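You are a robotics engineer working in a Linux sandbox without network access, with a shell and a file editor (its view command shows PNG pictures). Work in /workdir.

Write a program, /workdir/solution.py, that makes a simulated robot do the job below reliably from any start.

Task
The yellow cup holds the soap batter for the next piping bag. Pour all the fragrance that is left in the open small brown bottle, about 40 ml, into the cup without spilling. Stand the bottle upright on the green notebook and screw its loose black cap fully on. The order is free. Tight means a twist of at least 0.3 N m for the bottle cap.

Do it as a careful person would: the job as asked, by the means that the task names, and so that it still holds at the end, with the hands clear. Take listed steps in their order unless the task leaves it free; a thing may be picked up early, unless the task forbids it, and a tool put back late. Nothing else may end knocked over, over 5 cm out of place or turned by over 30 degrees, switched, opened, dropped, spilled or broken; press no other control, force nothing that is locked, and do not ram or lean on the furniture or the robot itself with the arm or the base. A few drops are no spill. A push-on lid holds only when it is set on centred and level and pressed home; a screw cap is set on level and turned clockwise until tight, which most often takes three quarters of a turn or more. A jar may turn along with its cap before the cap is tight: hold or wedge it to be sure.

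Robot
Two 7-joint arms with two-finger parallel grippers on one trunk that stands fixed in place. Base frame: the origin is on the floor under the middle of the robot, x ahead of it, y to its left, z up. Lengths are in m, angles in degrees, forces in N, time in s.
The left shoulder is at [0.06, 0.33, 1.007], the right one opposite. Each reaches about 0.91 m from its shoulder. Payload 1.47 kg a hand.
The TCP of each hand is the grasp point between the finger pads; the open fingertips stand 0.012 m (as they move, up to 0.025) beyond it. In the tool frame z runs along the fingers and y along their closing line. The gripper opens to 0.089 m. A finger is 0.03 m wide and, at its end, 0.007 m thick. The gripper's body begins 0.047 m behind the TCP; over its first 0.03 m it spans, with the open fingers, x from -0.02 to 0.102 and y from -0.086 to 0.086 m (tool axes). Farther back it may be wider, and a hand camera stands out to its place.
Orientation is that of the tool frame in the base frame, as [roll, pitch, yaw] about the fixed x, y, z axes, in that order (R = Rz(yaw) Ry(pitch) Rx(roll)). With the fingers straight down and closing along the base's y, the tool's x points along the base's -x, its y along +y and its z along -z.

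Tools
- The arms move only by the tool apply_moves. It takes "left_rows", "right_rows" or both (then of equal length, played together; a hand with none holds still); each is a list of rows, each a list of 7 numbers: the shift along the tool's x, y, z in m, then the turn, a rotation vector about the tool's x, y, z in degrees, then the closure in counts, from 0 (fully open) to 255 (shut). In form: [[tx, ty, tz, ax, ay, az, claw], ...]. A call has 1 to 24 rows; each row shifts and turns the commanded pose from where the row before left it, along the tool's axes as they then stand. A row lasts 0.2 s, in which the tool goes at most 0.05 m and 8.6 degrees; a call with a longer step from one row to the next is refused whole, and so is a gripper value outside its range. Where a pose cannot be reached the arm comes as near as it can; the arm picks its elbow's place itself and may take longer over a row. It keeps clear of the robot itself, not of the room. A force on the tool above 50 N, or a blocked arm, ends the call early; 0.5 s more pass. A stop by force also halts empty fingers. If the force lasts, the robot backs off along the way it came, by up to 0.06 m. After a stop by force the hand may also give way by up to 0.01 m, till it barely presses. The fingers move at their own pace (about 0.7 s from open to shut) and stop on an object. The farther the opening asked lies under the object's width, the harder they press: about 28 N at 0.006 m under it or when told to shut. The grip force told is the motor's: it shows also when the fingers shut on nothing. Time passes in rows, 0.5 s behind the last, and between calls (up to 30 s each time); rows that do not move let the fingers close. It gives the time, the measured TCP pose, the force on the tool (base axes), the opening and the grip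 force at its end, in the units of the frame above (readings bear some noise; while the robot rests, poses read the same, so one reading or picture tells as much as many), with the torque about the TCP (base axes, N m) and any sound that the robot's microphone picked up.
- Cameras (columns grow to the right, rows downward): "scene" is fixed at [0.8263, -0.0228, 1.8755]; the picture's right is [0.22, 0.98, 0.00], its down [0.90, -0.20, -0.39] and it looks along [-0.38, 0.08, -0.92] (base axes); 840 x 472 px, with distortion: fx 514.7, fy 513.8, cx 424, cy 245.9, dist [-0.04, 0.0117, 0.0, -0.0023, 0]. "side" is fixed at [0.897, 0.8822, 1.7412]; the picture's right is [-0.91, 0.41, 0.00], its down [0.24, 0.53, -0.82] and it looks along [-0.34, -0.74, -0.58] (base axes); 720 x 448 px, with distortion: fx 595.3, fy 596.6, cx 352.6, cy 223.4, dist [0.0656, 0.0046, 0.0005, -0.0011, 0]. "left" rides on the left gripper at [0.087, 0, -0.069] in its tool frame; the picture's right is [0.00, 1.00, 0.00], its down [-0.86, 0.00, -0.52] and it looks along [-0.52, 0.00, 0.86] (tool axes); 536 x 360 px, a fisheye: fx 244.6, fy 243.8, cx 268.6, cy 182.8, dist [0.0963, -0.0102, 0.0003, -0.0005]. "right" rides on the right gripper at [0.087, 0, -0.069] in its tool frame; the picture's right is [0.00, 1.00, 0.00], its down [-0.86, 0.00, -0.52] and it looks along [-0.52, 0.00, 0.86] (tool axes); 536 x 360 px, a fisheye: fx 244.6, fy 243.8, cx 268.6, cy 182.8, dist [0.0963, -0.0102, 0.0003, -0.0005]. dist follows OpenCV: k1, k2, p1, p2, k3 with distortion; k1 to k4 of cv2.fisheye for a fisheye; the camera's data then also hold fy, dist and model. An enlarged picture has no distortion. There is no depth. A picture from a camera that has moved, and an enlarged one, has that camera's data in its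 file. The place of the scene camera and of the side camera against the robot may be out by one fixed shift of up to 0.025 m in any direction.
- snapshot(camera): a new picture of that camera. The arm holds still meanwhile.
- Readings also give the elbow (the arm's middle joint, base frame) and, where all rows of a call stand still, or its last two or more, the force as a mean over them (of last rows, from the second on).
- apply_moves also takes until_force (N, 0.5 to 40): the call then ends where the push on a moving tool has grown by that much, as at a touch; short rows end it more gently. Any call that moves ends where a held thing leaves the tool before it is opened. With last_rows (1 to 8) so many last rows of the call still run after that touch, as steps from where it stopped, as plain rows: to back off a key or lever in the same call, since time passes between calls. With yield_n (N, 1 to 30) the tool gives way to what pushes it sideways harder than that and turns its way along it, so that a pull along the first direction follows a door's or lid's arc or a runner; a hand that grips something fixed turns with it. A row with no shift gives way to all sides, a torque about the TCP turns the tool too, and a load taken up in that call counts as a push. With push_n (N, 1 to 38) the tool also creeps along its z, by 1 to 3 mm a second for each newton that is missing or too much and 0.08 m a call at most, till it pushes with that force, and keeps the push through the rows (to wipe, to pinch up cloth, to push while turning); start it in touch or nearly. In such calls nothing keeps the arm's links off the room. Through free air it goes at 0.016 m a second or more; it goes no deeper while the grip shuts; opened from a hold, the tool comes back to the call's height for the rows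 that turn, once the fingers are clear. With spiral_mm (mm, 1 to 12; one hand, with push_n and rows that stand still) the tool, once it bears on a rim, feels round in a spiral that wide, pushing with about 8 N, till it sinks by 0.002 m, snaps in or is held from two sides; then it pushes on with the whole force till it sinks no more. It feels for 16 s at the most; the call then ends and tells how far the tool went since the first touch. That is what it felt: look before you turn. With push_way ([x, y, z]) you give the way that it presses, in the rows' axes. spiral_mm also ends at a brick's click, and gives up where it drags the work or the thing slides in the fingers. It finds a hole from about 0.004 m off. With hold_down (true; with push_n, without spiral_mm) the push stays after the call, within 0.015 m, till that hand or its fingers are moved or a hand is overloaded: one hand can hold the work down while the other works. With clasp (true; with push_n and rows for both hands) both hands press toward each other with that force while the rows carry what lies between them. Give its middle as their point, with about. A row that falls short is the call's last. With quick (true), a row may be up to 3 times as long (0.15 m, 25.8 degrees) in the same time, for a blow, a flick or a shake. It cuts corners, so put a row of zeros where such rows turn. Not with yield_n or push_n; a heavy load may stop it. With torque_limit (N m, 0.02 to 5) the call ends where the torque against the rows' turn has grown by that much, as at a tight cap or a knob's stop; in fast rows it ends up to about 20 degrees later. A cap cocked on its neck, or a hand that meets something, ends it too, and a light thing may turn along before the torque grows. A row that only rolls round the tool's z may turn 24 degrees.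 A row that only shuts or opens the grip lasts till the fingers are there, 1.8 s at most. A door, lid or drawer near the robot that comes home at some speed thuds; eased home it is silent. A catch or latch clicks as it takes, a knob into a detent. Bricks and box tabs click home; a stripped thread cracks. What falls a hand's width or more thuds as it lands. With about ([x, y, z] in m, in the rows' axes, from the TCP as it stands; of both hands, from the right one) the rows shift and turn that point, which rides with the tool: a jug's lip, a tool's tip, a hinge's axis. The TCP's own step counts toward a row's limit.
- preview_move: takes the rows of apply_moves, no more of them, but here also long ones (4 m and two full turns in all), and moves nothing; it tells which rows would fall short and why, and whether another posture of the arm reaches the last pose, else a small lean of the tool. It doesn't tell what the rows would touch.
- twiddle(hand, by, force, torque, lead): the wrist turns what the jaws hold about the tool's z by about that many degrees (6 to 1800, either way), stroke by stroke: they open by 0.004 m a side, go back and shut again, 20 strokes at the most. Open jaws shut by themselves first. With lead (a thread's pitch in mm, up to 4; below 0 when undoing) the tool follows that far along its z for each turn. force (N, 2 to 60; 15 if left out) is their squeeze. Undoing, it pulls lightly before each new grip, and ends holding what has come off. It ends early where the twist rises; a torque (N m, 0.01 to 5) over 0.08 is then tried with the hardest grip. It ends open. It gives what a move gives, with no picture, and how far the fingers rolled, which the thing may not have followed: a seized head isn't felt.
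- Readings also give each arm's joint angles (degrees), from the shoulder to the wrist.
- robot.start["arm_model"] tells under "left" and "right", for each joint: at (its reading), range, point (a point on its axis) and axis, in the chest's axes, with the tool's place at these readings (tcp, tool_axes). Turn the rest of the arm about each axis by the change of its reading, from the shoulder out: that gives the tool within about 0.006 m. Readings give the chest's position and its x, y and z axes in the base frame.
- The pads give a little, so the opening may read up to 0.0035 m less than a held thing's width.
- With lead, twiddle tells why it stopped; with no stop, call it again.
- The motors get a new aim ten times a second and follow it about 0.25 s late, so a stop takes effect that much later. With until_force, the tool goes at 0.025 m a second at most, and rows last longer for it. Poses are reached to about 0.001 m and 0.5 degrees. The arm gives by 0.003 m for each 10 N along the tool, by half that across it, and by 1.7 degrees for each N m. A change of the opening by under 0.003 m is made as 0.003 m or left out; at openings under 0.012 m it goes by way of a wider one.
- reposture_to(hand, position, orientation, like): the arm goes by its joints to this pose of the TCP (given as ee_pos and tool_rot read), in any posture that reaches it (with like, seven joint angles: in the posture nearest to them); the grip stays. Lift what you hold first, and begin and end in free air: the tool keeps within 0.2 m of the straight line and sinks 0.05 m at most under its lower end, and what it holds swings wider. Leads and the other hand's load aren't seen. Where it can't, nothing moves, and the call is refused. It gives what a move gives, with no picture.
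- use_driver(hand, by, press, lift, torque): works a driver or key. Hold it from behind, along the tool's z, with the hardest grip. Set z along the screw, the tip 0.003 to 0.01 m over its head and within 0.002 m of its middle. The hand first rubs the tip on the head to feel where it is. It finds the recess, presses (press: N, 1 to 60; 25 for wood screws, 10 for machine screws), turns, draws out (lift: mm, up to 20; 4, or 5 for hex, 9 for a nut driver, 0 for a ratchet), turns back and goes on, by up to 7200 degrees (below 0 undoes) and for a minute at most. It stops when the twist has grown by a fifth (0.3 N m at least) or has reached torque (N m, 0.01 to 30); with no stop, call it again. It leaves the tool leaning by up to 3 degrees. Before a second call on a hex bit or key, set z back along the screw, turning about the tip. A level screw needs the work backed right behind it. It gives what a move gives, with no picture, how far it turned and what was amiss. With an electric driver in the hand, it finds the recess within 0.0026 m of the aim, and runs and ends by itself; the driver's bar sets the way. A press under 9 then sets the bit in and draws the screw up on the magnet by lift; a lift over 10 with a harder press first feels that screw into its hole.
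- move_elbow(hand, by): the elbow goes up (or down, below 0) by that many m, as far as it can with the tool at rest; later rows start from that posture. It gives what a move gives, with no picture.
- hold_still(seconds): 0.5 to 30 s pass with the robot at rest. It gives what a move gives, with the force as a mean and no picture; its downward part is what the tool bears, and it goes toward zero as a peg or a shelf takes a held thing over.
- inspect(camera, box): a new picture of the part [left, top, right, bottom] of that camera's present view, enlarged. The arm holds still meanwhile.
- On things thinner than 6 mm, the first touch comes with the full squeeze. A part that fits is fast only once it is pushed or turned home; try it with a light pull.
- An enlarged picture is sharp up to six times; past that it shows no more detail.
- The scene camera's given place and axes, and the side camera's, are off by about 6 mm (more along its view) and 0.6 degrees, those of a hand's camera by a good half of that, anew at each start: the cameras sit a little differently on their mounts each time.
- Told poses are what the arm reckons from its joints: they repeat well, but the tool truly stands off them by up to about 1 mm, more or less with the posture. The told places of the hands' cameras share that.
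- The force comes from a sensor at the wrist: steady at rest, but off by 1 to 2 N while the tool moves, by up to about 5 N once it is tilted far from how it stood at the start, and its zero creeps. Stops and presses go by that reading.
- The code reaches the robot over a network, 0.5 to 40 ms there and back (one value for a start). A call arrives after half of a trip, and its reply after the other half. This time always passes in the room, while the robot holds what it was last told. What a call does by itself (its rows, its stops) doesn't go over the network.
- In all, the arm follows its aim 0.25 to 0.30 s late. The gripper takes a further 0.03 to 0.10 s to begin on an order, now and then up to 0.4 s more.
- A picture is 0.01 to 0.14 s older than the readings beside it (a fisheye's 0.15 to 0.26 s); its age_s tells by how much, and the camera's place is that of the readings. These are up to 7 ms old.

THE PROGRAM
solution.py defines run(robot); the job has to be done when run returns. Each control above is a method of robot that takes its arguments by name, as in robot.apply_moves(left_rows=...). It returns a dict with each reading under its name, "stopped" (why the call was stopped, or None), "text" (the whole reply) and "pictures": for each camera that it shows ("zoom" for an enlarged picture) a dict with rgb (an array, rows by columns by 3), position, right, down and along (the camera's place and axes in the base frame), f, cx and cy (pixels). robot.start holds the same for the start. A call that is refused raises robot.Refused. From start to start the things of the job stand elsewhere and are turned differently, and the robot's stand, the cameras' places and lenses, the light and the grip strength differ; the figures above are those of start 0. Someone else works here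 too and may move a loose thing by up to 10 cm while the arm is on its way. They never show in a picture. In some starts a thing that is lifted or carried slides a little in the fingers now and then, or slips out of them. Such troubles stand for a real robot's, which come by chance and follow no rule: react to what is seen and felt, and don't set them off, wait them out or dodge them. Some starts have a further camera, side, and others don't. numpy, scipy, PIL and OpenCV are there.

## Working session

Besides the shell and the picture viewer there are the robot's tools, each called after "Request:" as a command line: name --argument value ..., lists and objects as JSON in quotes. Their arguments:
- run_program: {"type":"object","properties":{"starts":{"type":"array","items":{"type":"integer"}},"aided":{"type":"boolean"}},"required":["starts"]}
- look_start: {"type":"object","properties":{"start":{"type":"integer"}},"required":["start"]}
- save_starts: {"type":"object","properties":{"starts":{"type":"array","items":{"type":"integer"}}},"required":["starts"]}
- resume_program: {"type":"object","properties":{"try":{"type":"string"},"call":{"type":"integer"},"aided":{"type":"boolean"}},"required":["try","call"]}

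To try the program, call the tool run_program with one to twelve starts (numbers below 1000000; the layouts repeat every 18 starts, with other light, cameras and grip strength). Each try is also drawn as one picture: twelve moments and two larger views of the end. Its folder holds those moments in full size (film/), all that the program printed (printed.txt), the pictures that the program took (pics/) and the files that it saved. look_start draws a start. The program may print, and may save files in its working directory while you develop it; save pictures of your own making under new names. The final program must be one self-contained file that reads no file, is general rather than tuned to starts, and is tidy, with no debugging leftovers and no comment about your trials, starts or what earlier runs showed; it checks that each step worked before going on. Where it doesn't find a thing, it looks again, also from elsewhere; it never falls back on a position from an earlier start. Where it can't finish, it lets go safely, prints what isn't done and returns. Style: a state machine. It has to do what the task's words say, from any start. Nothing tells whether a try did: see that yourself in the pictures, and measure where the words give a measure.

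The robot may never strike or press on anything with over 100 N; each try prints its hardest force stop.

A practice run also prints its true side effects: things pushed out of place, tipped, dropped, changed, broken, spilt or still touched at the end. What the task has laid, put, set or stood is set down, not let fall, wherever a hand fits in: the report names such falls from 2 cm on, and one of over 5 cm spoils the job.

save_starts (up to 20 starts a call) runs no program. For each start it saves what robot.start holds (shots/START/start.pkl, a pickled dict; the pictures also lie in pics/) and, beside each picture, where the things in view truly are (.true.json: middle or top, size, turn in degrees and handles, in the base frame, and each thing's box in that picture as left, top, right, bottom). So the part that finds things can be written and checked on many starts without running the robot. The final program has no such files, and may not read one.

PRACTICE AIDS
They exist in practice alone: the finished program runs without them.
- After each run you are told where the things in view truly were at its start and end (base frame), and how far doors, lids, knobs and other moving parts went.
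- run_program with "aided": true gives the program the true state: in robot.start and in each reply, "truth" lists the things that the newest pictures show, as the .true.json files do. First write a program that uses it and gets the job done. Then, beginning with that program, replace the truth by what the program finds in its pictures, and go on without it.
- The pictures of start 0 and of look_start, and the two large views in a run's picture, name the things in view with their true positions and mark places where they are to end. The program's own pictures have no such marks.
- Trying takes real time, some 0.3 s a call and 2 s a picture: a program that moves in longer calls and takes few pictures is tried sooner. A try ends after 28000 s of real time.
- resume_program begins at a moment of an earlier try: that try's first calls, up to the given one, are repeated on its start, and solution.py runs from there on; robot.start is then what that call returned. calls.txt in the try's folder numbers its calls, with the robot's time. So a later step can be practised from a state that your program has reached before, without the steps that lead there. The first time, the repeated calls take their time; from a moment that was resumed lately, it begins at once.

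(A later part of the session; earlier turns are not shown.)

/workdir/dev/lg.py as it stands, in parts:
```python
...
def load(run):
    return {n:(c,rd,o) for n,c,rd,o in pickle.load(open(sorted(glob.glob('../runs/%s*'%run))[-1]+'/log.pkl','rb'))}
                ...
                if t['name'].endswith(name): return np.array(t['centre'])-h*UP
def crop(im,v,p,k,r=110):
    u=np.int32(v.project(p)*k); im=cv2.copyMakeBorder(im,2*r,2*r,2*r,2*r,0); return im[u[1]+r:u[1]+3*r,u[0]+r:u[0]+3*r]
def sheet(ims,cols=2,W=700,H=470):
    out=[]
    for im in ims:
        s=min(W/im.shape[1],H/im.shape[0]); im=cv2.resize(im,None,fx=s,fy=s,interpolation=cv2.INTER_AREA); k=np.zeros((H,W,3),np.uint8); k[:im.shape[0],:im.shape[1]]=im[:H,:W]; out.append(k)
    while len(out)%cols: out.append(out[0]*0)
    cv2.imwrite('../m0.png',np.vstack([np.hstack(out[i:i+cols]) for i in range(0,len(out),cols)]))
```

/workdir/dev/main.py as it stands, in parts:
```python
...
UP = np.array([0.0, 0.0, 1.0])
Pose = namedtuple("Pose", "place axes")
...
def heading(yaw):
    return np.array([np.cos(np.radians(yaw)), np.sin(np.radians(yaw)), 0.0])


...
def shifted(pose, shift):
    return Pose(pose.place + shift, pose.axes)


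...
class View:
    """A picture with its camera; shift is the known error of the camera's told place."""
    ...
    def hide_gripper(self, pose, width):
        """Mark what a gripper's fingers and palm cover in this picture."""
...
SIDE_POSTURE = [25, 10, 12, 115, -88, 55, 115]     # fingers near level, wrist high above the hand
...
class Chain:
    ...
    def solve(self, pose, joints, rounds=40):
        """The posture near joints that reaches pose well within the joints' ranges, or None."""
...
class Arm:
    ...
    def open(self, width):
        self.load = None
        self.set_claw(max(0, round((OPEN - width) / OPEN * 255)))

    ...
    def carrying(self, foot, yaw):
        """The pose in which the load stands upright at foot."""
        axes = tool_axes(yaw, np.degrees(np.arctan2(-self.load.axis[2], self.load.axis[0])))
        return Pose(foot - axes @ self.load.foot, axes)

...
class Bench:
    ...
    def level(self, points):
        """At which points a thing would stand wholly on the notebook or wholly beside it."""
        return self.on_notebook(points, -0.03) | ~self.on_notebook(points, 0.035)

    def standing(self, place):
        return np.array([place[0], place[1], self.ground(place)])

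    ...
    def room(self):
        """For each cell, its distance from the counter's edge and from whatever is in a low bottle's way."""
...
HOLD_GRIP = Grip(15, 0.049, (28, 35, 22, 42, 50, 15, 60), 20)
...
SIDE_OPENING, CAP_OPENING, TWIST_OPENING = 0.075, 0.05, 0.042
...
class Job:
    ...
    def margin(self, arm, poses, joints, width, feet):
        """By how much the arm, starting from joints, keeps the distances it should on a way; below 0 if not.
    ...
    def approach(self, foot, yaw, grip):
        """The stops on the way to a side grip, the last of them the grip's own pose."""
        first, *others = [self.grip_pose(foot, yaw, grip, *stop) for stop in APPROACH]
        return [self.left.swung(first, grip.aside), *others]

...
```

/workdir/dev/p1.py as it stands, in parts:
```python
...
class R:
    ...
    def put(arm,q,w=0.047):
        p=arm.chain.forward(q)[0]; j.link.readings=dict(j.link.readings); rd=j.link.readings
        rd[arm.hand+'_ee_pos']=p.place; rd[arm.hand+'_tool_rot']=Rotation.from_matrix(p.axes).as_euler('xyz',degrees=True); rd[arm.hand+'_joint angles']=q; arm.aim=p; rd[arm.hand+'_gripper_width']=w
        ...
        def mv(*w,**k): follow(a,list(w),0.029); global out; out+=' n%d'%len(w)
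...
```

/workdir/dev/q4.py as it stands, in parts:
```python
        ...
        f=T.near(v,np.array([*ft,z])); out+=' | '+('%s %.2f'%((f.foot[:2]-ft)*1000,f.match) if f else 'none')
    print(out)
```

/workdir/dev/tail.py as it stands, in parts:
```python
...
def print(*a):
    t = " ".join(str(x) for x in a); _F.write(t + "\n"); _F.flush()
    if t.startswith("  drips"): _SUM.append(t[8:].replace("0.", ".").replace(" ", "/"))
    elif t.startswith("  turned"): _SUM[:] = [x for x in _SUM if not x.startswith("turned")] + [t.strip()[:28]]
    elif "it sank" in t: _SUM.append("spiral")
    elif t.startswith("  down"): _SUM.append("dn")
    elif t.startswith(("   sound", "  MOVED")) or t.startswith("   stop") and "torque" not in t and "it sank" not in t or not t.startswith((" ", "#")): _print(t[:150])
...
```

Request:
run_program --starts '[133,134,135,136,137,138,139,140]' --aided true

```text
start 133: the program ran to its end; ended at 178 s after 160 calls; force stops 0; side effects: fragrance/cap is still touched; picture: runs/040_start133/film.png
truly, at the start (base frame, m): fragrance bottle middle [0.63, 0.067, 0.956], turned -62.0 degrees; plastic cup middle [0.598, 0.305, 0.959], turned 89.0 degrees; notebook middle [0.566, -0.316, 0.906], turned -40.0 degrees; bottle cap middle [0.5, 0.0, 0.908], turned -90.0 degrees
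truly, at the end (base frame, m): fragrance bottle middle [0.63, 0.067, 0.956], turned -62.0 degrees; plastic cup middle [0.598, 0.305, 0.959], turned 89.0 degrees; notebook middle [0.567, -0.316, 0.906], turned -40.0 degrees; bottle cap middle [0.562, -0.289, 0.928], turned 124.0 degrees; tare key middle [0.762, -0.349, 0.935], slid to -0.0 (shut 0.0, open 0.002); star nozzle middle [0.769, -0.16, 0.909], turned -163.0 degrees; teaspoon middle [0.58, -0.52, 0.907], turned -15.0 degrees; digital scale middle [0.861, -0.363, 0.921], turned -135.0 degrees; silicone spatula middle [0.537, -0.63, 0.904], turned -6.0 degrees; clear piping bag middle [0.924, -0.16, 0.908]; batter jug middle [0.761, -0.671, 0.973], turned 30.0 degrees
truly, parts that move: yellow clip bar turns from 0 (shut) to 60 (open) degrees: 52 at the start, 52 to 52 on the way, 52 at the end; tare key slides from 0 (shut) to 2 (open) mm: -0 at the start, -0 to -0 on the way, -0 at the end; top right unit drawer slides from 0 (shut) to 475 (open) mm: 0 at the start, 0 to 0 on the way, 0 at the end; second right unit drawer slides from 0 (shut) to 475 (open) mm: 0 at the start, 0 to 0 on the way, 0 at the end
0 p 120 180 p 120 90 p 120 180 p 120 90 the right hand fell short of its pose

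start 134: the program ran to its end; ended at 265 s after 231 calls; force stops 0; side effects: none; picture: runs/040_start134/film.png
truly, at the start (base frame, m): fragrance bottle middle [0.68, 0.13, 0.956], turned -68.0 degrees; plastic cup middle [0.652, 0.276, 0.959], turned -126.0 degrees; notebook middle [0.536, -0.241, 0.906], turned -96.0 degrees; bottle cap middle [0.55, 0.05, 0.908], turned -90.0 degrees
truly, at the end (base frame, m): fragrance bottle middle [0.68, 0.13, 0.956], turned -68.0 degrees; plastic cup middle [0.652, 0.276, 0.959], turned -126.0 degrees; notebook middle [0.537, -0.24, 0.906], turned -96.0 degrees; silicone spatula middle [0.588, -0.58, 0.904], turned -6.0 degrees; teaspoon middle [0.63, -0.47, 0.907], turned -15.0 degrees
truly, parts that move: yellow clip bar turns from 0 (shut) to 60 (open) degrees: 52 at the start, 52 to 52 on the way, 52 at the end; tare key slides from 0 (shut) to 2 (open) mm: -0 at the start, -0 to -0 on the way, -0 at the end; top right unit drawer slides from 0 (shut) to 475 (open) mm: 0 at the start, 0 to 0 on the way, 0 at the end; second right unit drawer slides from 0 (shut) to 475 (open) mm: 0 at the start, 0 to 0 on the way, 0 at the end; right bench cupboard door turns from 0 (shut) to 108 (open) degrees: 0 at the start, 0 to 0 on the way, 0 at the end
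0 p 120 90 p 120 180 p 90 180 p 120 90 p 120 180 p 120 90 p 120

start 135: the program ran to its end; ended at 77 s after 62 calls; force stops 0; side effects: fragrance/cap is still touched; picture: runs/040_start135/film.png
truly, at the start (base frame, m): fragrance bottle middle [0.598, 0.061, 0.956], turned 163.0 degrees; plastic cup middle [0.622, 0.265, 0.959], turned 86.0 degrees; notebook middle [0.563, -0.308, 0.906], turned -89.0 degrees; bottle cap middle [0.5, 0.0, 0.908], turned -90.0 degrees
truly, at the end (base frame, m): fragrance bottle middle [0.598, 0.061, 0.956], turned 163.0 degrees; plastic cup middle [0.622, 0.265, 0.959], turned 86.0 degrees; notebook middle [0.563, -0.308, 0.906], turned -89.0 degrees; bottle cap middle [0.607, -0.394, 1.046], turned -46.0 degrees; teaspoon middle [0.58, -0.52, 0.907], turned -15.0 degrees; tare key middle [0.762, -0.349, 0.935], slid to -0.0 (shut 0.0, open 0.002); silicone spatula middle [0.538, -0.63, 0.904], turned -6.0 degrees; digital scale middle [0.861, -0.363, 0.921], turned -135.0 degrees; batter jug middle [0.761, -0.671, 0.973], turned 30.0 degrees; star nozzle middle [0.769, -0.16, 0.909], turned -163.0 degrees; top right unit drawer middle [0.617, -0.7, 0.779], slid to 0.0 (shut 0.0, open 0.475); clear piping bag middle [0.924, -0.16, 0.908]
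truly, parts that move: yellow clip bar turns from 0 (shut) to 60 (open) degrees: 52 at the start, 52 to 52 on the way, 52 at the end; tare key slides from 0 (shut) to 2 (open) mm: -0 at the start, -0 to -0 on the way, -0 at the end; yellow clip hook turns from 0 (shut) to 20 (open) degrees: -0 at the start, -0 to -0 on the way, -0 at the end; top right unit drawer slides from 0 (shut) to 475 (open) mm: 0 at the start, 0 to 0 on the way, 0 at the end
0 p 112 90 the right hand fell short of its pose

start 136: the program ran to its end; ended at 77 s after 63 calls; force stops 0; side effects: fragrance/cap is still touched; picture: runs/040_start136/film.png
truly, at the start (base frame, m): fragrance bottle middle [0.599, 0.031, 0.956], turned 77.0 degrees; plastic cup middle [0.534, 0.309, 0.959], turned -14.0 degrees; notebook middle [0.455, -0.2, 0.906], turned -3.0 degrees; bottle cap middle [0.45, 0.05, 0.908], turned -90.0 degrees
truly, at the end (base frame, m): fragrance bottle middle [0.599, 0.031, 0.956], turned 77.0 degrees; plastic cup middle [0.534, 0.309, 0.959], turned -14.0 degrees; notebook middle [0.457, -0.2, 0.906], turned -3.0 degrees; bottle cap middle [0.465, -0.222, 0.928], turned 171.0 degrees; tare key middle [0.712, -0.299, 0.935], slid to -0.0 (shut 0.0, open 0.002); teaspoon middle [0.53, -0.47, 0.907], turned -15.0 degrees; star nozzle middle [0.719, -0.11, 0.909], turned -163.0 degrees; silicone spatula middle [0.487, -0.58, 0.904], turned -6.0 degrees; digital scale middle [0.811, -0.313, 0.921], turned -135.0 degrees; clear piping bag middle [0.874, -0.11, 0.908]
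truly, parts that move: yellow clip bar turns from 0 (shut) to 60 (open) degrees: 52 at the start, 52 to 52 on the way, 52 at the end; tare key slides from 0 (shut) to 2 (open) mm: -0 at the start, -0 to -0 on the way, -0 at the end; right bench cupboard door turns from 0 (shut) to 108 (open) degrees: 0 at the start, 0 to 0 on the way, 0 at the end
0 p 120 90 the right hand fell short of its pose

start 137: the program ran to its end; ended at 167 s after 150 calls; force stops 0; side effects: notebook is still touched; picture: runs/040_start137/film.png
truly, at the start (base frame, m): fragrance bottle middle [0.719, 0.013, 0.956], turned -34.0 degrees; plastic cup middle [0.686, 0.192, 0.959], turned 180.0 degrees; notebook middle [0.553, -0.316, 0.906], turned 132.0 degrees; bottle cap middle [0.55, 0.0, 0.908], turned -90.0 degrees
truly, at the end (base frame, m): fragrance bottle middle [0.719, 0.013, 0.956], turned -34.0 degrees; plastic cup middle [0.686, 0.192, 0.959], turned 180.0 degrees; notebook middle [0.611, -0.285, 0.906], turned 132.0 degrees; bottle cap middle [0.548, -0.199, 0.908], turned 16.0 degrees; star nozzle middle [0.819, -0.16, 0.909], turned -163.0 degrees; tare key middle [0.812, -0.349, 0.935], slid to -0.0 (shut 0.0, open 0.002); teaspoon middle [0.63, -0.52, 0.907], turned -15.0 degrees; digital scale middle [0.911, -0.363, 0.921], turned -135.0 degrees; clear piping bag middle [0.974, -0.16, 0.908]; right bench cupboard door middle [0.469, -0.174, 0.51], turned to 0.0 degrees (shut 0.0, open 108.0); silicone spatula middle [0.587, -0.63, 0.904], turned -6.0 degrees
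truly, parts that move: yellow clip bar turns from 0 (shut) to 60 (open) degrees: 52 at the start, 52 to 52 on the way, 52 at the end; tare key slides from 0 (shut) to 2 (open) mm: -0 at the start, -0 to -0 on the way, -0 at the end; top right unit drawer slides from 0 (shut) to 475 (open) mm: 0 at the start, 0 to 0 on the way, 0 at the end; second right unit drawer slides from 0 (shut) to 475 (open) mm: 0 at the start, 0 to 0 on the way, 0 at the end; right bench cupboard door turns from 0 (shut) to 108 (open) degrees: 0 at the start, 0 to 0 on the way, 0 at the end
0 p 120 90 p 120 180 p 120 90 p 120 0 the right hand fell short of its pose

start 138: the program ran to its end; ended at 37 s after 31 calls; force stops 0; side effects: none; picture: runs/040_start138/film.png
truly, at the start (base frame, m): fragrance bottle middle [0.6, 0.047, 0.956], turned 107.0 degrees; plastic cup middle [0.626, 0.26, 0.959], turned 24.0 degrees; notebook middle [0.574, -0.234, 0.906], turned 149.0 degrees; bottle cap middle [0.5, 0.0, 0.908], turned -90.0 degrees
truly, at the end (base frame, m): fragrance bottle middle [0.6, 0.047, 0.956], turned 107.0 degrees; plastic cup middle [0.626, 0.26, 0.959], turned 24.0 degrees; notebook middle [0.574, -0.234, 0.906], turned 149.0 degrees; bottle cap middle [0.556, -0.102, 0.915], turned 4.0 degrees; star nozzle middle [0.769, -0.16, 0.909], turned -163.0 degrees; tare key middle [0.762, -0.349, 0.935], slid to -0.0 (shut 0.0, open 0.002); teaspoon middle [0.58, -0.52, 0.907], turned -15.0 degrees; digital scale middle [0.861, -0.363, 0.921], turned -135.0 degrees; clear piping bag middle [0.924, -0.16, 0.908]; yellow clip bar middle [0.917, -0.002, 0.905], turned to 52.0 degrees (shut 0.0, open 60.0)
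truly, parts that move: yellow clip bar turns from 0 (shut) to 60 (open) degrees: 52 at the start, 52 to 52 on the way, 52 at the end; tare key slides from 0 (shut) to 2 (open) mm: -0 at the start, -0 to -0 on the way, -0 at the end
0 stopped in row 14 (right hand): the held thing left the tool; the commanded pose is now the measured one

start 139: the program ran to its end; ended at 106 s after 85 calls; force stops 0; side effects: none; picture: runs/040_start139/film.png
truly, at the start (base frame, m): fragrance bottle middle [0.778, 0.065, 0.956], turned -125.0 degrees; plastic cup middle [0.68, 0.207, 0.959], turned -161.0 degrees; notebook middle [0.629, -0.259, 0.906], turned 151.0 degrees; bottle cap middle [0.55, 0.05, 0.908], turned -90.0 degrees
truly, at the end (base frame, m): 
truly, parts that move: yellow clip bar turns from 0 (shut) to 60 (open) degrees: 52 at the start, 52 to 52 on the way, 52 at the end; tare key slides from 0 (shut) to 2 (open) mm: -0 at the start, -0 to -0 on the way, -0 at the end; top right unit drawer slides from 0 (shut) to 475 (open) mm: 0 at the start, 0 to 0 on the way, 0 at the end; second right unit drawer slides from 0 (shut) to 475 (open) mm: 0 at the start, 0 to 0 on the way, 0 at the end
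0 p 120 90 nc nc nc nc nc p 120

start 140: the program ran to its end; ended at 71 s after 62 calls; force stops 0; side effects: none; picture: runs/040_start140/film.png
truly, at the start (base frame, m): fragrance bottle middle [0.666, -0.036, 0.956], turned 61.0 degrees; plastic cup middle [0.666, 0.157, 0.959], turned -36.0 degrees; notebook middle [0.57, -0.298, 0.906], turned 105.0 degrees; bottle cap middle [0.55, 0.0, 0.908], turned -90.0 degrees
truly, at the end (base frame, m): fragrance bottle middle [0.666, -0.036, 0.956], turned 61.0 degrees; plastic cup middle [0.666, 0.157, 0.959], turned -36.0 degrees; notebook middle [0.57, -0.298, 0.906], turned 105.0 degrees; bottle cap middle [0.604, -0.475, 0.908], turned -65.0 degrees; teaspoon middle [0.63, -0.52, 0.907], turned -15.0 degrees; tare key middle [0.812, -0.349, 0.935], slid to -0.0 (shut 0.0, open 0.002); silicone spatula middle [0.587, -0.63, 0.904], turned -6.0 degrees; digital scale middle [0.911, -0.363, 0.921], turned -135.0 degrees; star nozzle middle [0.819, -0.16, 0.909], turned -163.0 degrees; batter jug middle [0.811, -0.671, 0.973], turned 30.0 degrees; top right unit drawer middle [0.667, -0.7, 0.779], slid to 0.0 (shut 0.0, open 0.475)
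truly, parts that move: yellow clip bar turns from 0 (shut) to 60 (open) degrees: 52 at the start, 52 to 52 on the way, 52 at the end; tare key slides from 0 (shut) to 2 (open) mm: -0 at the start, -0 to -0 on the way, -0 at the end; top right unit drawer slides from 0 (shut) to 475 (open) mm: 0 at the start, 0 to 0 on the way, 0 at the end; second right unit drawer slides from 0 (shut) to 475 (open) mm: 0 at the start, 0 to 0 on the way, 0 at the end
0 p 112 90 stopped in row 4 (right hand): the held thing left the tool; the commanded pose is now the measured one
```

```bash
cd /workdir/dev; cat > caps.py <<'EOF'
from lg import *
R=[]
for f in sorted(glob.glob('../runs/03[89]*/caps.pkl')+glob.glob('../runs/04*/caps.pkl')):
    for i,r in enumerate(pickle.load(open(f,'rb'))):
        if r.get('truth'): r['id']=f[8:11]+'_'+f[17:20]+'.%d'%i; R.append(r)
def gam(rgb): return np.clip(255*(np.asarray(rgb)[:,:,::-1]/255.)**0.6,0,255).astype(np.uint8)
def hview(s):
    p=Pose(*s['pose']); v=View(s['pic'],p.axes@s['mount']); v.hide_gripper(p,s['width']); return v
EOF
cat > t3.py <<'EOF'
from caps import *
from collections import Counter
print(len(R),Counter(r['truth']['tilt'] for r in R)); print({k:v for k,v in R[0]['scene_zoom']['pic'].items() if k!='rgb'},R[0]['scene_zoom']['pic']['rgb'].shape)
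sel=[r for r in R if r['truth']['tilt']==90][:7]+[r for r in R if r['truth']['tilt']==180][1:12:4]+[r for r in R if r['truth']['tilt']==0][1:12:5]
cols=[]
for r in sel:
    c=np.array(r['truth']['centre']); ims=[]
    for k in ('scene_zoom','side_zoom'):
        if k in r: v=View(r[k]['pic'],r[k]['shift']); ims.append(cv2.resize(crop(gam(v.rgb),v,c,1,85),(120,120),interpolation=cv2.INTER_AREA))
        else: ims.append(np.zeros((120,120,3),np.uint8))
    for s in (r['hand']+[r['hand'][-1]])[:3]+[r.get('held',r['hand'][-1])]:
        v=hview(s); ims.append(cv2.resize(crop(gam(v.rgb),v,np.array((s['truth'] or r['truth'])['centre']),1,50),(120,120),interpolation=cv2.INTER_CUBIC))
    col=np.vstack(ims); cv2.putText(col,str(r['truth']['tilt']),(2,12),0,.45,(0,255,255),1); cols.append(col)
cv2.imwrite('../m0.png',np.hstack(cols))
EOF
python t3.py
```

```text
57 Counter({0: 26, 180: 17, 90: 14})
{'position': array([ 0.6, -0.1,  2. ]), 'right': array([0.2, 1. , 0. ]), 'down': array([ 1. , -0.2, -0.2]), 'along': array([-0.2,  0. , -1. ]), 'f': 3718.8, 'cx': 197.4, 'cy': -12.8, 'age_s': 0.092} (475, 840, 3)Traceback (most recent call last):
  File "/workdir/dev/t3.py", line 9, in <module>
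    if k in r: v=View(r[k]['pic'],r[k]['shift']); ims.append(cv2.resize(crop(gam(v.rgb),v,c,1,85),(120,120),interpolation=cv2.INTER_AREA))
                                                             ~~~~~~~~~~^^^^^^^^^^^^^^^^^^^^^^^^^^^^^^^^^^^^^^^^^^^^^^^^^^^^^^^^^^^^^^^^^^
cv2.error: OpenCV(4.12.0) /io/opencv/modules/imgproc/src/resize.cpp:4208: error: (-215:Assertion failed) !ssize.empty() in function 'resize'
```

View /workdir/m0.png

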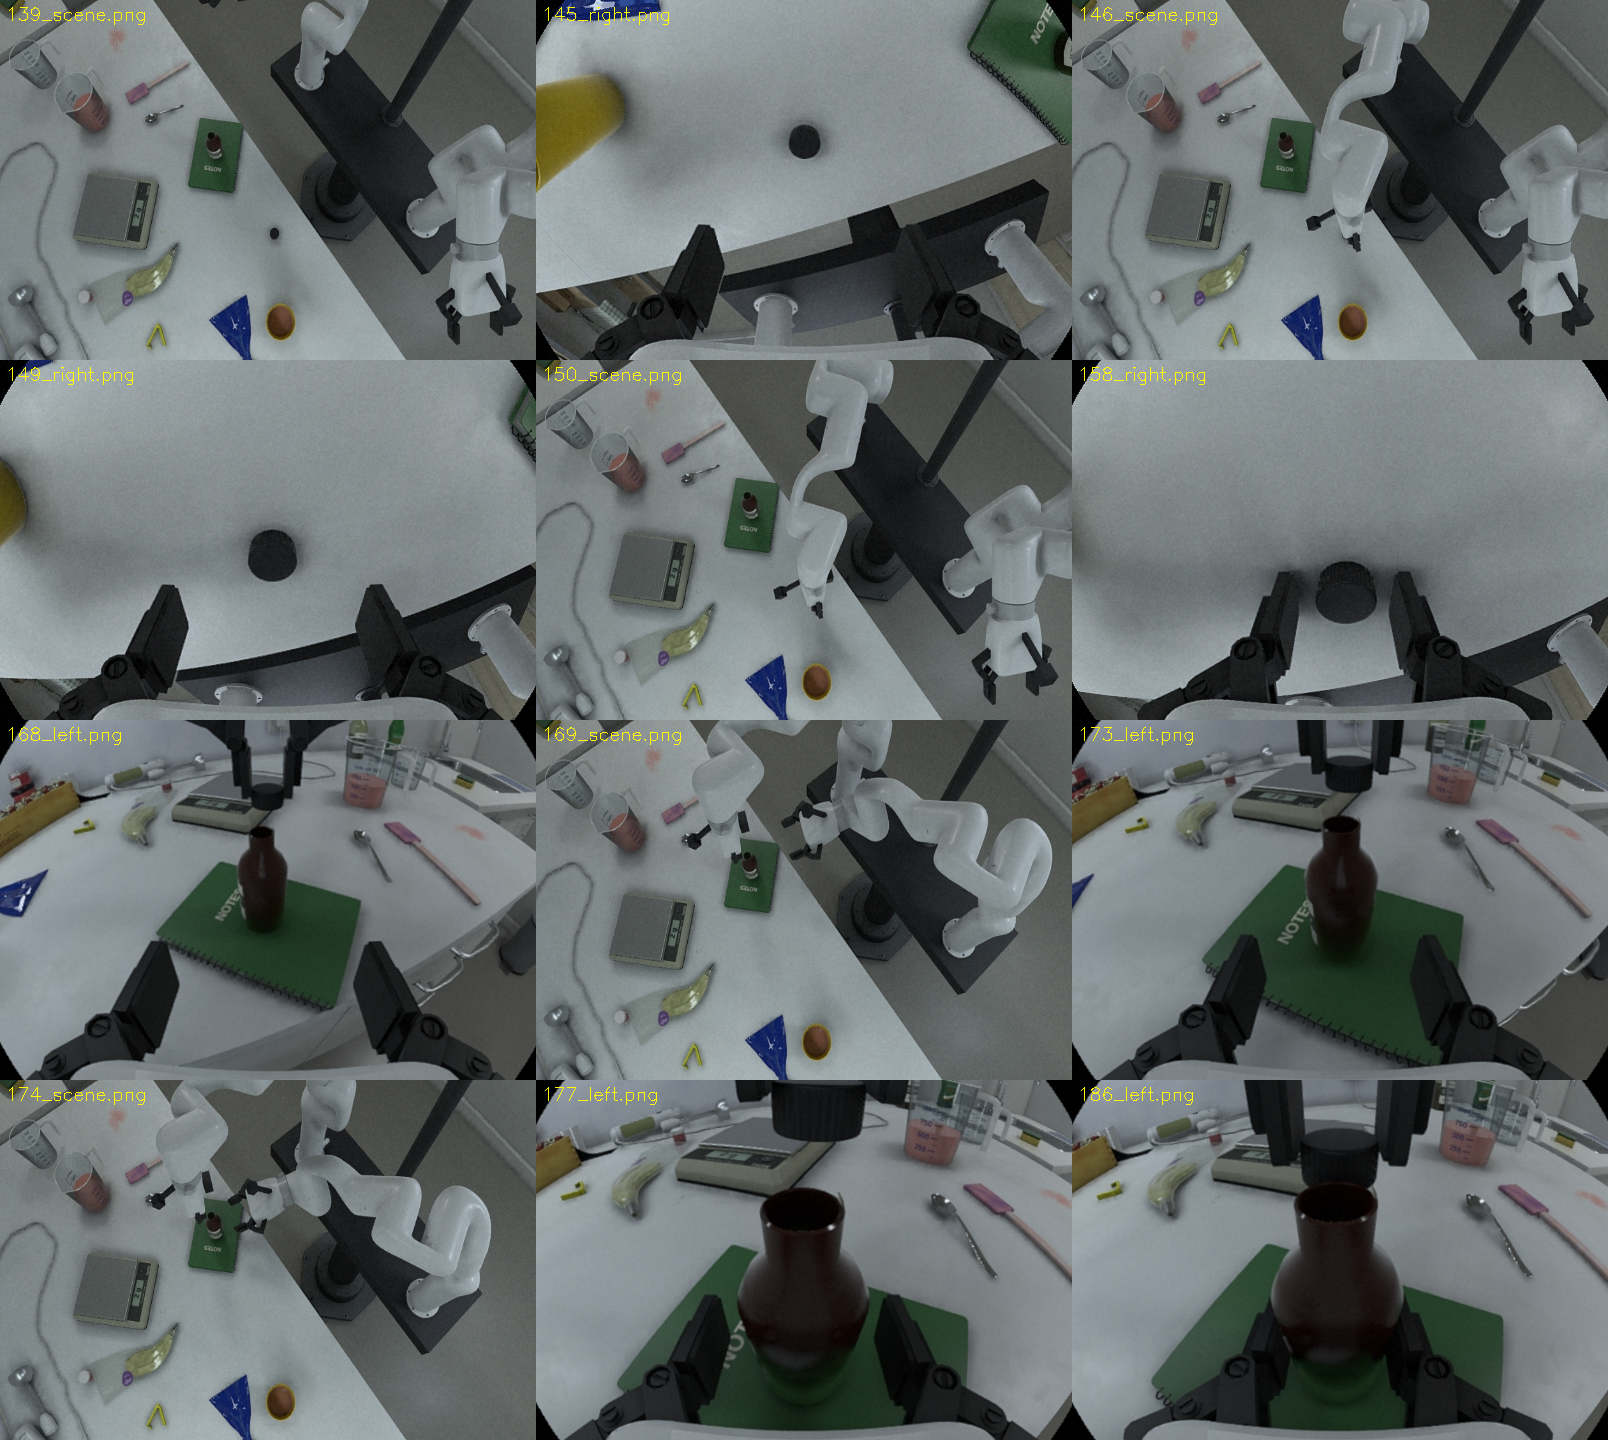

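```bash
cd /workdir/dev; sed -i 's/^def crop(im,v,p,k,r=110):/def crop(im,v,p,k,r=110):\n    if np.any(v.project(p)*k<0) or np.any(v.project(p)*k>im.shape[1::-1]): return np.zeros((2*r,2*r,3),np.uint8)/' lg.py; echo 'print([(r["id"],np.round((r["place"]-r["truth"]["centre"])*1000).tolist()) for r in R if np.linalg.norm(r["place"]-r["truth"]["centre"])>0.002])' >> t3.py; python t3.py
```

```text
57 Counter({0: 26, 180: 17, 90: 14})
{'position': array([ 0.6, -0.1,  2. ]), 'right': array([0.2, 1. , 0. ]), 'down': array([ 1. , -0.2, -0.2]), 'along': array([-0.2,  0. , -1. ]), 'f': 3718.8, 'cx': 197.4, 'cy': -12.8, 'age_s': 0.092} (475, 840, 3)
[('038_124.0', [-5.0, -2.0, 0.0]), ('039_127.0', [-3.0, -3.0, 0.0]), ('039_128.0', [-2.0, 1.0, 0.0]), ('039_129.0', [-5.0, -3.0, 0.0]), ('039_130.0', [-2.0, -2.0, 0.0]), ('039_131.0', [-4.0, -2.0, 0.0]), ('039_132.0', [-2.0, -5.0, 0.0]), ('040_133.0', [-4.0, -2.0, 0.0]), ('040_134.0', [-1.0, -7.0, 0.0]), ('040_135.0', [-4.0, -3.0, 0.0]), ('040_136.0', [-1.0, -2.0, 0.0]), ('040_138.0', [2.0, -1.0, 0.0]), ('040_139.0', [1.0, -3.0, 0.0]), ('040_140.0', [-3.0, -3.0, 0.0])]
```

View /workdir/m0.png

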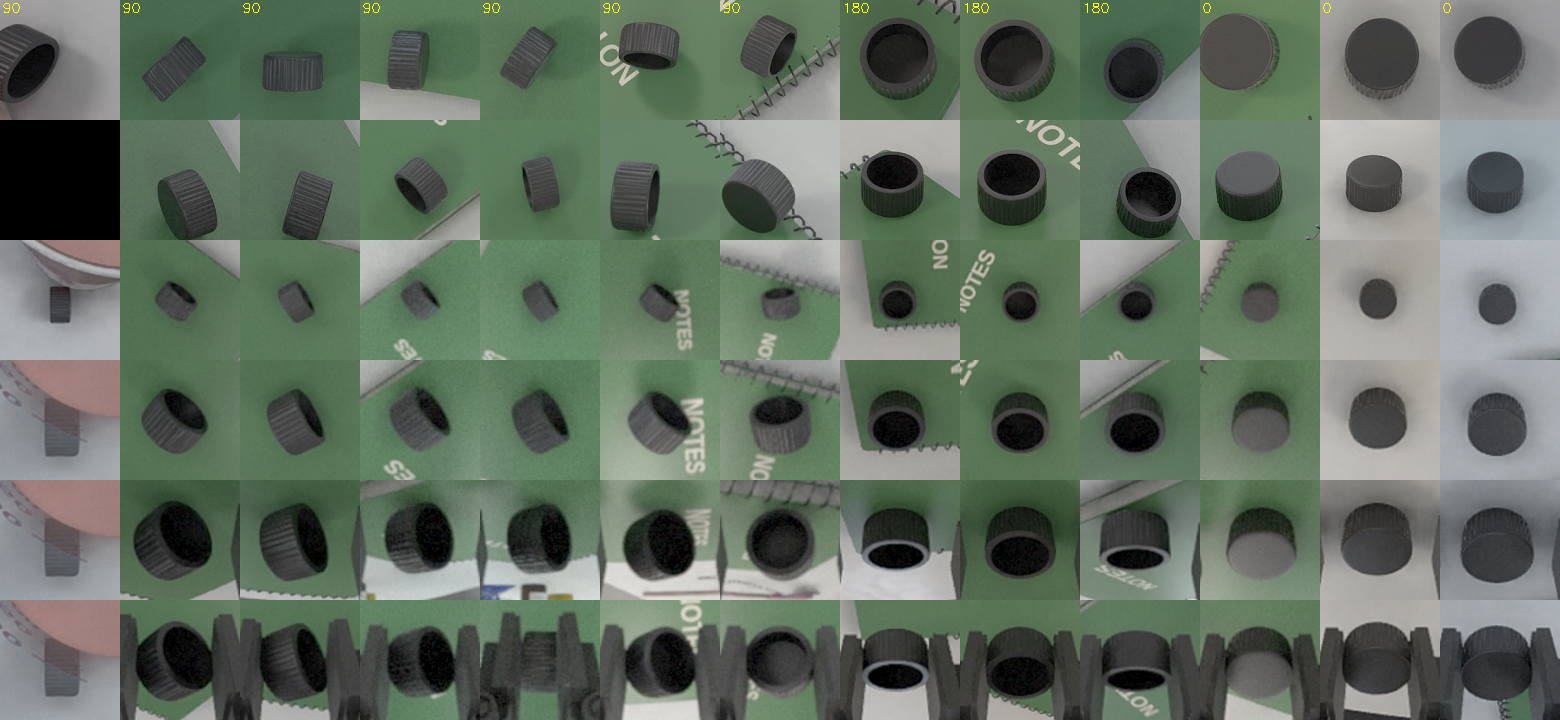

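```bash
cd /workdir/dev; cat p1.py; grep -E "^# (carry_cap|hold_bottle|seat_cap|screw_cap)|cap fit|grip .* r " ../runs/031_start1*/trace.txt
```

```text
# offline planning check
from main import *
import pickle,json,glob,time,sys
np.set_printoptions(precision=3,suppress=True)
class R:
    Refused=KeyError
    def __init__(s,st): s.start=st
ims=[]
for s in range(18):
    st=pickle.load(open(f'../shots/{s}/start.pkl','rb')); j=Job(R(st)); t0=time.time(); j.begin()
    j.views=lambda: (View(st['pictures'][c],j.shifts.get(c,0)) for c in ('scene','side','left') if c in st['pictures'])
    j.find_all(); b=j.bench; out='%d'%s; t1=time.time()
    def put(arm,q,w=0.047):
        p=arm.chain.forward(q)[0]; j.link.readings=dict(j.link.readings); rd=j.link.readings
        rd[arm.hand+'_ee_pos']=p.place; rd[arm.hand+'_tool_rot']=Rotation.from_matrix(p.axes).as_euler('xyz',degrees=True); rd[arm.hand+'_joint angles']=q; arm.aim=p; rd[arm.hand+'_gripper_width']=w
    def follow(arm,way,w=0.047):
        q=arm.joints
        for p in steps_along([arm.aim]+way,0.02,7): q=arm.chain.solve(p,q)
        put(arm,q,w)
    for a in (j.left,j.right): a.swing=lambda p,q,a=a: put(a,q); a.open=lambda w:0; j.park(a)
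    def take(grip,yaw=None):
        arm=j.left; f=b.feet['bottle']; yaw,q=j.plan_grip(f,grip,b.feet,yaw=yaw); put(arm,q); way=j.approach(f,yaw,grip); m=j.margin(arm,way,q,SIDE_OPENING,{'cup':b.feet['cup']}); follow(arm,way)
        p=arm.pose; arm.load=Load(BOTTLE,p.axes.T@(f-p.place),p.axes.T@UP); return '%.0f m%.0f'%(yaw,m*1000)
    im=cv2.resize(np.dstack([np.where(b.bare,230,90).astype(np.uint8)]*3),None,fx=4,fy=4,interpolation=0)
    px=lambda p:tuple(np.int32((np.array(p[:2])-CELLS[0,0])/CELL*4+2)[::-1].tolist())
    for n,r in(('cup',15),('cap',6),('bottle',10)): cv2.circle(im,px(b.feet[n]),r,(0,150,255),-1)
    def carry(way):
        arm=j.left; follow(arm,way); cv2.polylines(im,[np.int32([px(w.place+w.axes@arm.load.foot) for w in way])],False,(255,0,0),1); global out; out+=' [yaw %.0f len %.2f]'%(arm.yaw,sum(apart(a.place,c.place) for a,c in zip(way,way[1:]))); return True
    j.carry=carry
    def down(arm): b.feet['bottle']=b.standing(arm.held()[0])
    j.set_down=down
    try:
        out+=' grip '+take(CARRY_GRIP); del b.feet['bottle']; j.carry_to_cup(); j.poured=True; j.carry_to_notebook(); j.park(j.left)
        (yaw,pitch),q=j.plan_cap_grip(b.feet); out+=' off %.3f cap %.0f %d'%(apart(b.feet['bottle'],b.notebook.middle),yaw,pitch); cv2.circle(im,px(b.feet['bottle']),10,(255,0,0),1)
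        a=j.right; put(a,q); f=j.cap_home=b.feet.pop('cap'); follow(a,[j.over(f,yaw,0.025)],0.029); p=a.pose; a.load=Load(CAP,p.axes.T@(f-p.place),p.axes.T@UP)
        def mv(*w,**k): follow(a,list(w),0.029); global out; out+=' n%d'%len(w)
        a.move=mv; j.carry_cap(); out+=' hold '+take(HOLD_GRIP,j.hold_yaw)
        g=[]
        for d in (35,0,-43):
            follow(a,[j.over(b.feet['bottle'],j.hold_yaw+d,0.126)],0.042); g.append(gap_between(a.chain.balls(a.joints,0.042),j.left.chain.balls(j.left.joints,0.047)))
        out+=' %s q7 %.0f'%(np.array(g),a.joints[6])
    except (Setback,TypeError) as e: out+=' FAIL '+str(e)
    print(out,'%.1f %.1fs'%(t1-t0,time.time()-t1)); cv2.putText(im,str(s),(5,20),0,0.7,(0,0,255),2); ims.append(im)
ims+=[ims[0]*0]*2
cv2.imwrite('../m0.png',np.vstack([np.hstack(ims[i:i+4]) for i in range(0,20,4)]))
../runs/031_start117/trace.txt:# carry_cap 141 t 158.6
../runs/031_start117/trace.txt:# hold_bottle 143 t 166.9
../runs/031_start117/trace.txt:# seat_cap 160 t 183.8
../runs/031_start117/trace.txt:  cap fit (array([-0.1,  1.8, -3.4]), '0.98 0.58')
../runs/031_start117/trace.txt:  grip 164 r [ 1.1  1.8 22.4] 90 err [-1.3 -1.8 -0.9] tilt 0 w 0.0288
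../runs/031_start117/trace.txt:# screw_cap 169 t 194.1
../runs/031_start123/trace.txt:# carry_cap 144 t 164.9
../runs/031_start123/trace.txt:# hold_bottle 146 t 172.8
../runs/031_start123/trace.txt:# seat_cap 163 t 192.0
../runs/031_start123/trace.txt:  cap fit (array([ 1.2, -1.6,  7.6]), '0.98 0.69')
../runs/031_start123/trace.txt:  grip 167 r [ 1.6 -1.6 33.3] 90 err [-2.3  1.9 -1.8] tilt 1 w 0.0289
../runs/031_start123/trace.txt:# screw_cap 173 t 203.7
```

```bash
cd /workdir/dev; python - <<'EOF'
s=open('p1.py').read()
a=s.index("        def mv("); b=s.index("    except (Setback")
s=s[:a]+'''        q0=a.joints; out=out[:2]+' hold %.0f | '%j.hold_yaw; bf=b.feet['bottle']; room=b.room()
        for ang in (0,30,60,90,120):
            out+=' %d:'%ang
            for d in (0.075,0.10,0.13):
                pl=b.standing(bf+d*heading(j.hold_yaw+ang)); pose=a.carrying(pl+0.014*UP,j.hold_yaw)
                q=a.chain.solve(pose,q0)
                if q is None: out+='ik,'; continue
                put(a,q,0.029); m=j.margin(a,[pose,shifted(pose,0.1*UP)],q,0.029,b.feet)
                ml=j.margin(j.left,j.approach(bf,j.hold_yaw,HOLD_GRIP),j.left.chain.solve(j.approach(bf,j.hold_yaw,HOLD_GRIP)[0],SIDE_POSTURE),SIDE_OPENING,{'cup':b.feet['cup']})
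                out+='%.0f/%.0f%s,'%(max(m*1000,-9),ml*1000,'' if b.level(pl) else 'e')
'''+s[b:]
s=s.replace("print(out,'%.1f %.1fs'%(t1-t0,time.time()-t1))","print(out)")
open('p2.py','w').write(s)
EOF
python p2.py
```

```text
0  hold -13 |  0:-7/42e,-9/39e,-9/35, 30:-9/20e,-9/7e,ik, 60:-6/7,-9/-11e,-9/-36e, 90:-9/-17,8/-27e,4/-38e, 120:-5/-40,18/-60e,3/-55e,
1  hold -29 |  0:-9/41e,4/39e,33/43, 30:-0/34e,4/22e,42/17, 60:-5/10,17/10e,3/-2e, 90:-9/-15,8/-26e,4/-30e, 120:-5/-36,18/-53e,4/-59e,
2  hold -19 |  0:-6/43e,4/38e,33/41, 30:-1/25e,4/13e,42/9, 60:-6/10e,17/3e,3/-17e, 90:-9/-18,8/-26e,4/-35e, 120:-5/-41,18/-58e,4/-53e,
3  hold -22 |  0:-6/47e,4/61e,33/63, 30:-1/37,18/42e,3/34e, 60:-5/10,17/5e,4/-5e, 90:-9/-15,8/-24e,4/-29e, 120:-5/-37e,4/-56e,43/-60,
4  hold -28 |  0:-6/30e,4/30e,3/30e, 30:-0/30e,4/30e,42/26, 60:-5/10e,4/-0e,43/-3, 90:-9/-15,8/-25e,3/-29e, 120:-5/-35,18/-52e,4/-61e,
5  hold -17 |  0:-6/30,9/30e,4/30e, 30:-1/30,17/30e,4/30e, 60:-5/5,17/5e,3/-4e, 90:-9/-15e,4/-29e,38/-31, 120:-5/-34e,4/-54e,43/-61,
6  hold -18 |  0:-6/47e,3/61e,33/69, 30:-0/33e,4/34e,42/45, 60:-5/6e,17/6e,4/-3e, 90:-9/-15,8/-20e,3/-30e, 120:-5/-33,18/-52e,4/-63e,
7  hold -24 |  0:-6/37e,4/30e,33/34, 30:-0/22e,18/16e,4/8e, 60:-6/10,17/6e,3/-16e, 90:-9/-18,8/-27e,4/-36e, 120:-5/-40e,18/-58e,4/-55e,
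8  hold -22 |  0:-6/30,9/30e,4/30e, 30:-1/30,18/30e,3/30e, 60:-6/10e,17/6e,4/-5e, 90:-9/-15e,3/-21e,38/-29, 120:-5/-37e,4/-56e,43/-59,
9  hold -24 |  0:-6/30,9/30e,3/30e, 30:-0/24,18/17e,4/9e, 60:-6/10,17/7e,3/-14e, 90:-9/-18e,3/-26e,38/-35, 120:-7/-44e,4/-63e,43/-55,
10 hold -25 |  0:-7/47e,2/60e,34/69, 30:-0/38e,3/37e,42/46, 60:-5/10e,4/1e,4/-2e, 90:-9/-15,8/-15e,2/-28e, 120:-5/-26,18/-42e,4/-64e,
11 hold -25 |  0:-6/43e,4/37e,33/40, 30:-1/28e,17/22e,4/14e, 60:-5/10,17/8e,3/-10e, 90:-9/-17,8/-27e,4/-33e, 120:-5/-39e,3/-62e,3/-56e,
12 hold -20 |  0:-7/46e,4/45e,33/47, 30:-0/32e,3/20e,4/17e, 60:-5/10,17/5e,3/-10e, 90:-9/-17,8/-25e,4/-31e, 120:-5/-40e,18/-58e,3/-54e,
13 hold -18 |  0:-6/22e,-9/19e,-9/18, 30:-0/3e,-9/-9e,ik, 60:-6/-3,-9/-20e,-9/-39e, 90:-9/-19,8/-28e,4/-46e, 120:-5/-44e,18/-60e,4/-50e,
14 hold -23 |  0:-6/30,9/30e,4/30e, 30:-1/25,17/18e,4/11e, 60:-5/10,17/7e,3/-14e, 90:-9/-18e,4/-25e,4/-35e, 120:-5/-40e,3/-64e,43/-55,
15 hold -21 |  0:-6/47e,4/46e,33/49, 30:-0/34,18/27e,2/19e, 60:-6/10,17/6e,3/-7e, 90:-9/-17,8/-25e,4/-30e, 120:-5/-40e,3/-63e,3/-55e,
16 hold -27 |  0:-6/30e,9/30e,4/30e, 30:-1/30e,4/30e,42/30, 60:-5/10e,3/-1e,42/-3, 90:-9/-15e,3/-23e,4/-28e, 120:-5/-34,18/-52e,4/-62e,
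17 hold -20 |  0:-7/30,8/30e,4/30e, 30:-0/30,18/30e,3/26e, 60:-5/9,17/5e,4/-6e, 90:-9/-15e,4/-23e,38/-29, 120:-5/-38e,3/-56e,42/-59,
```

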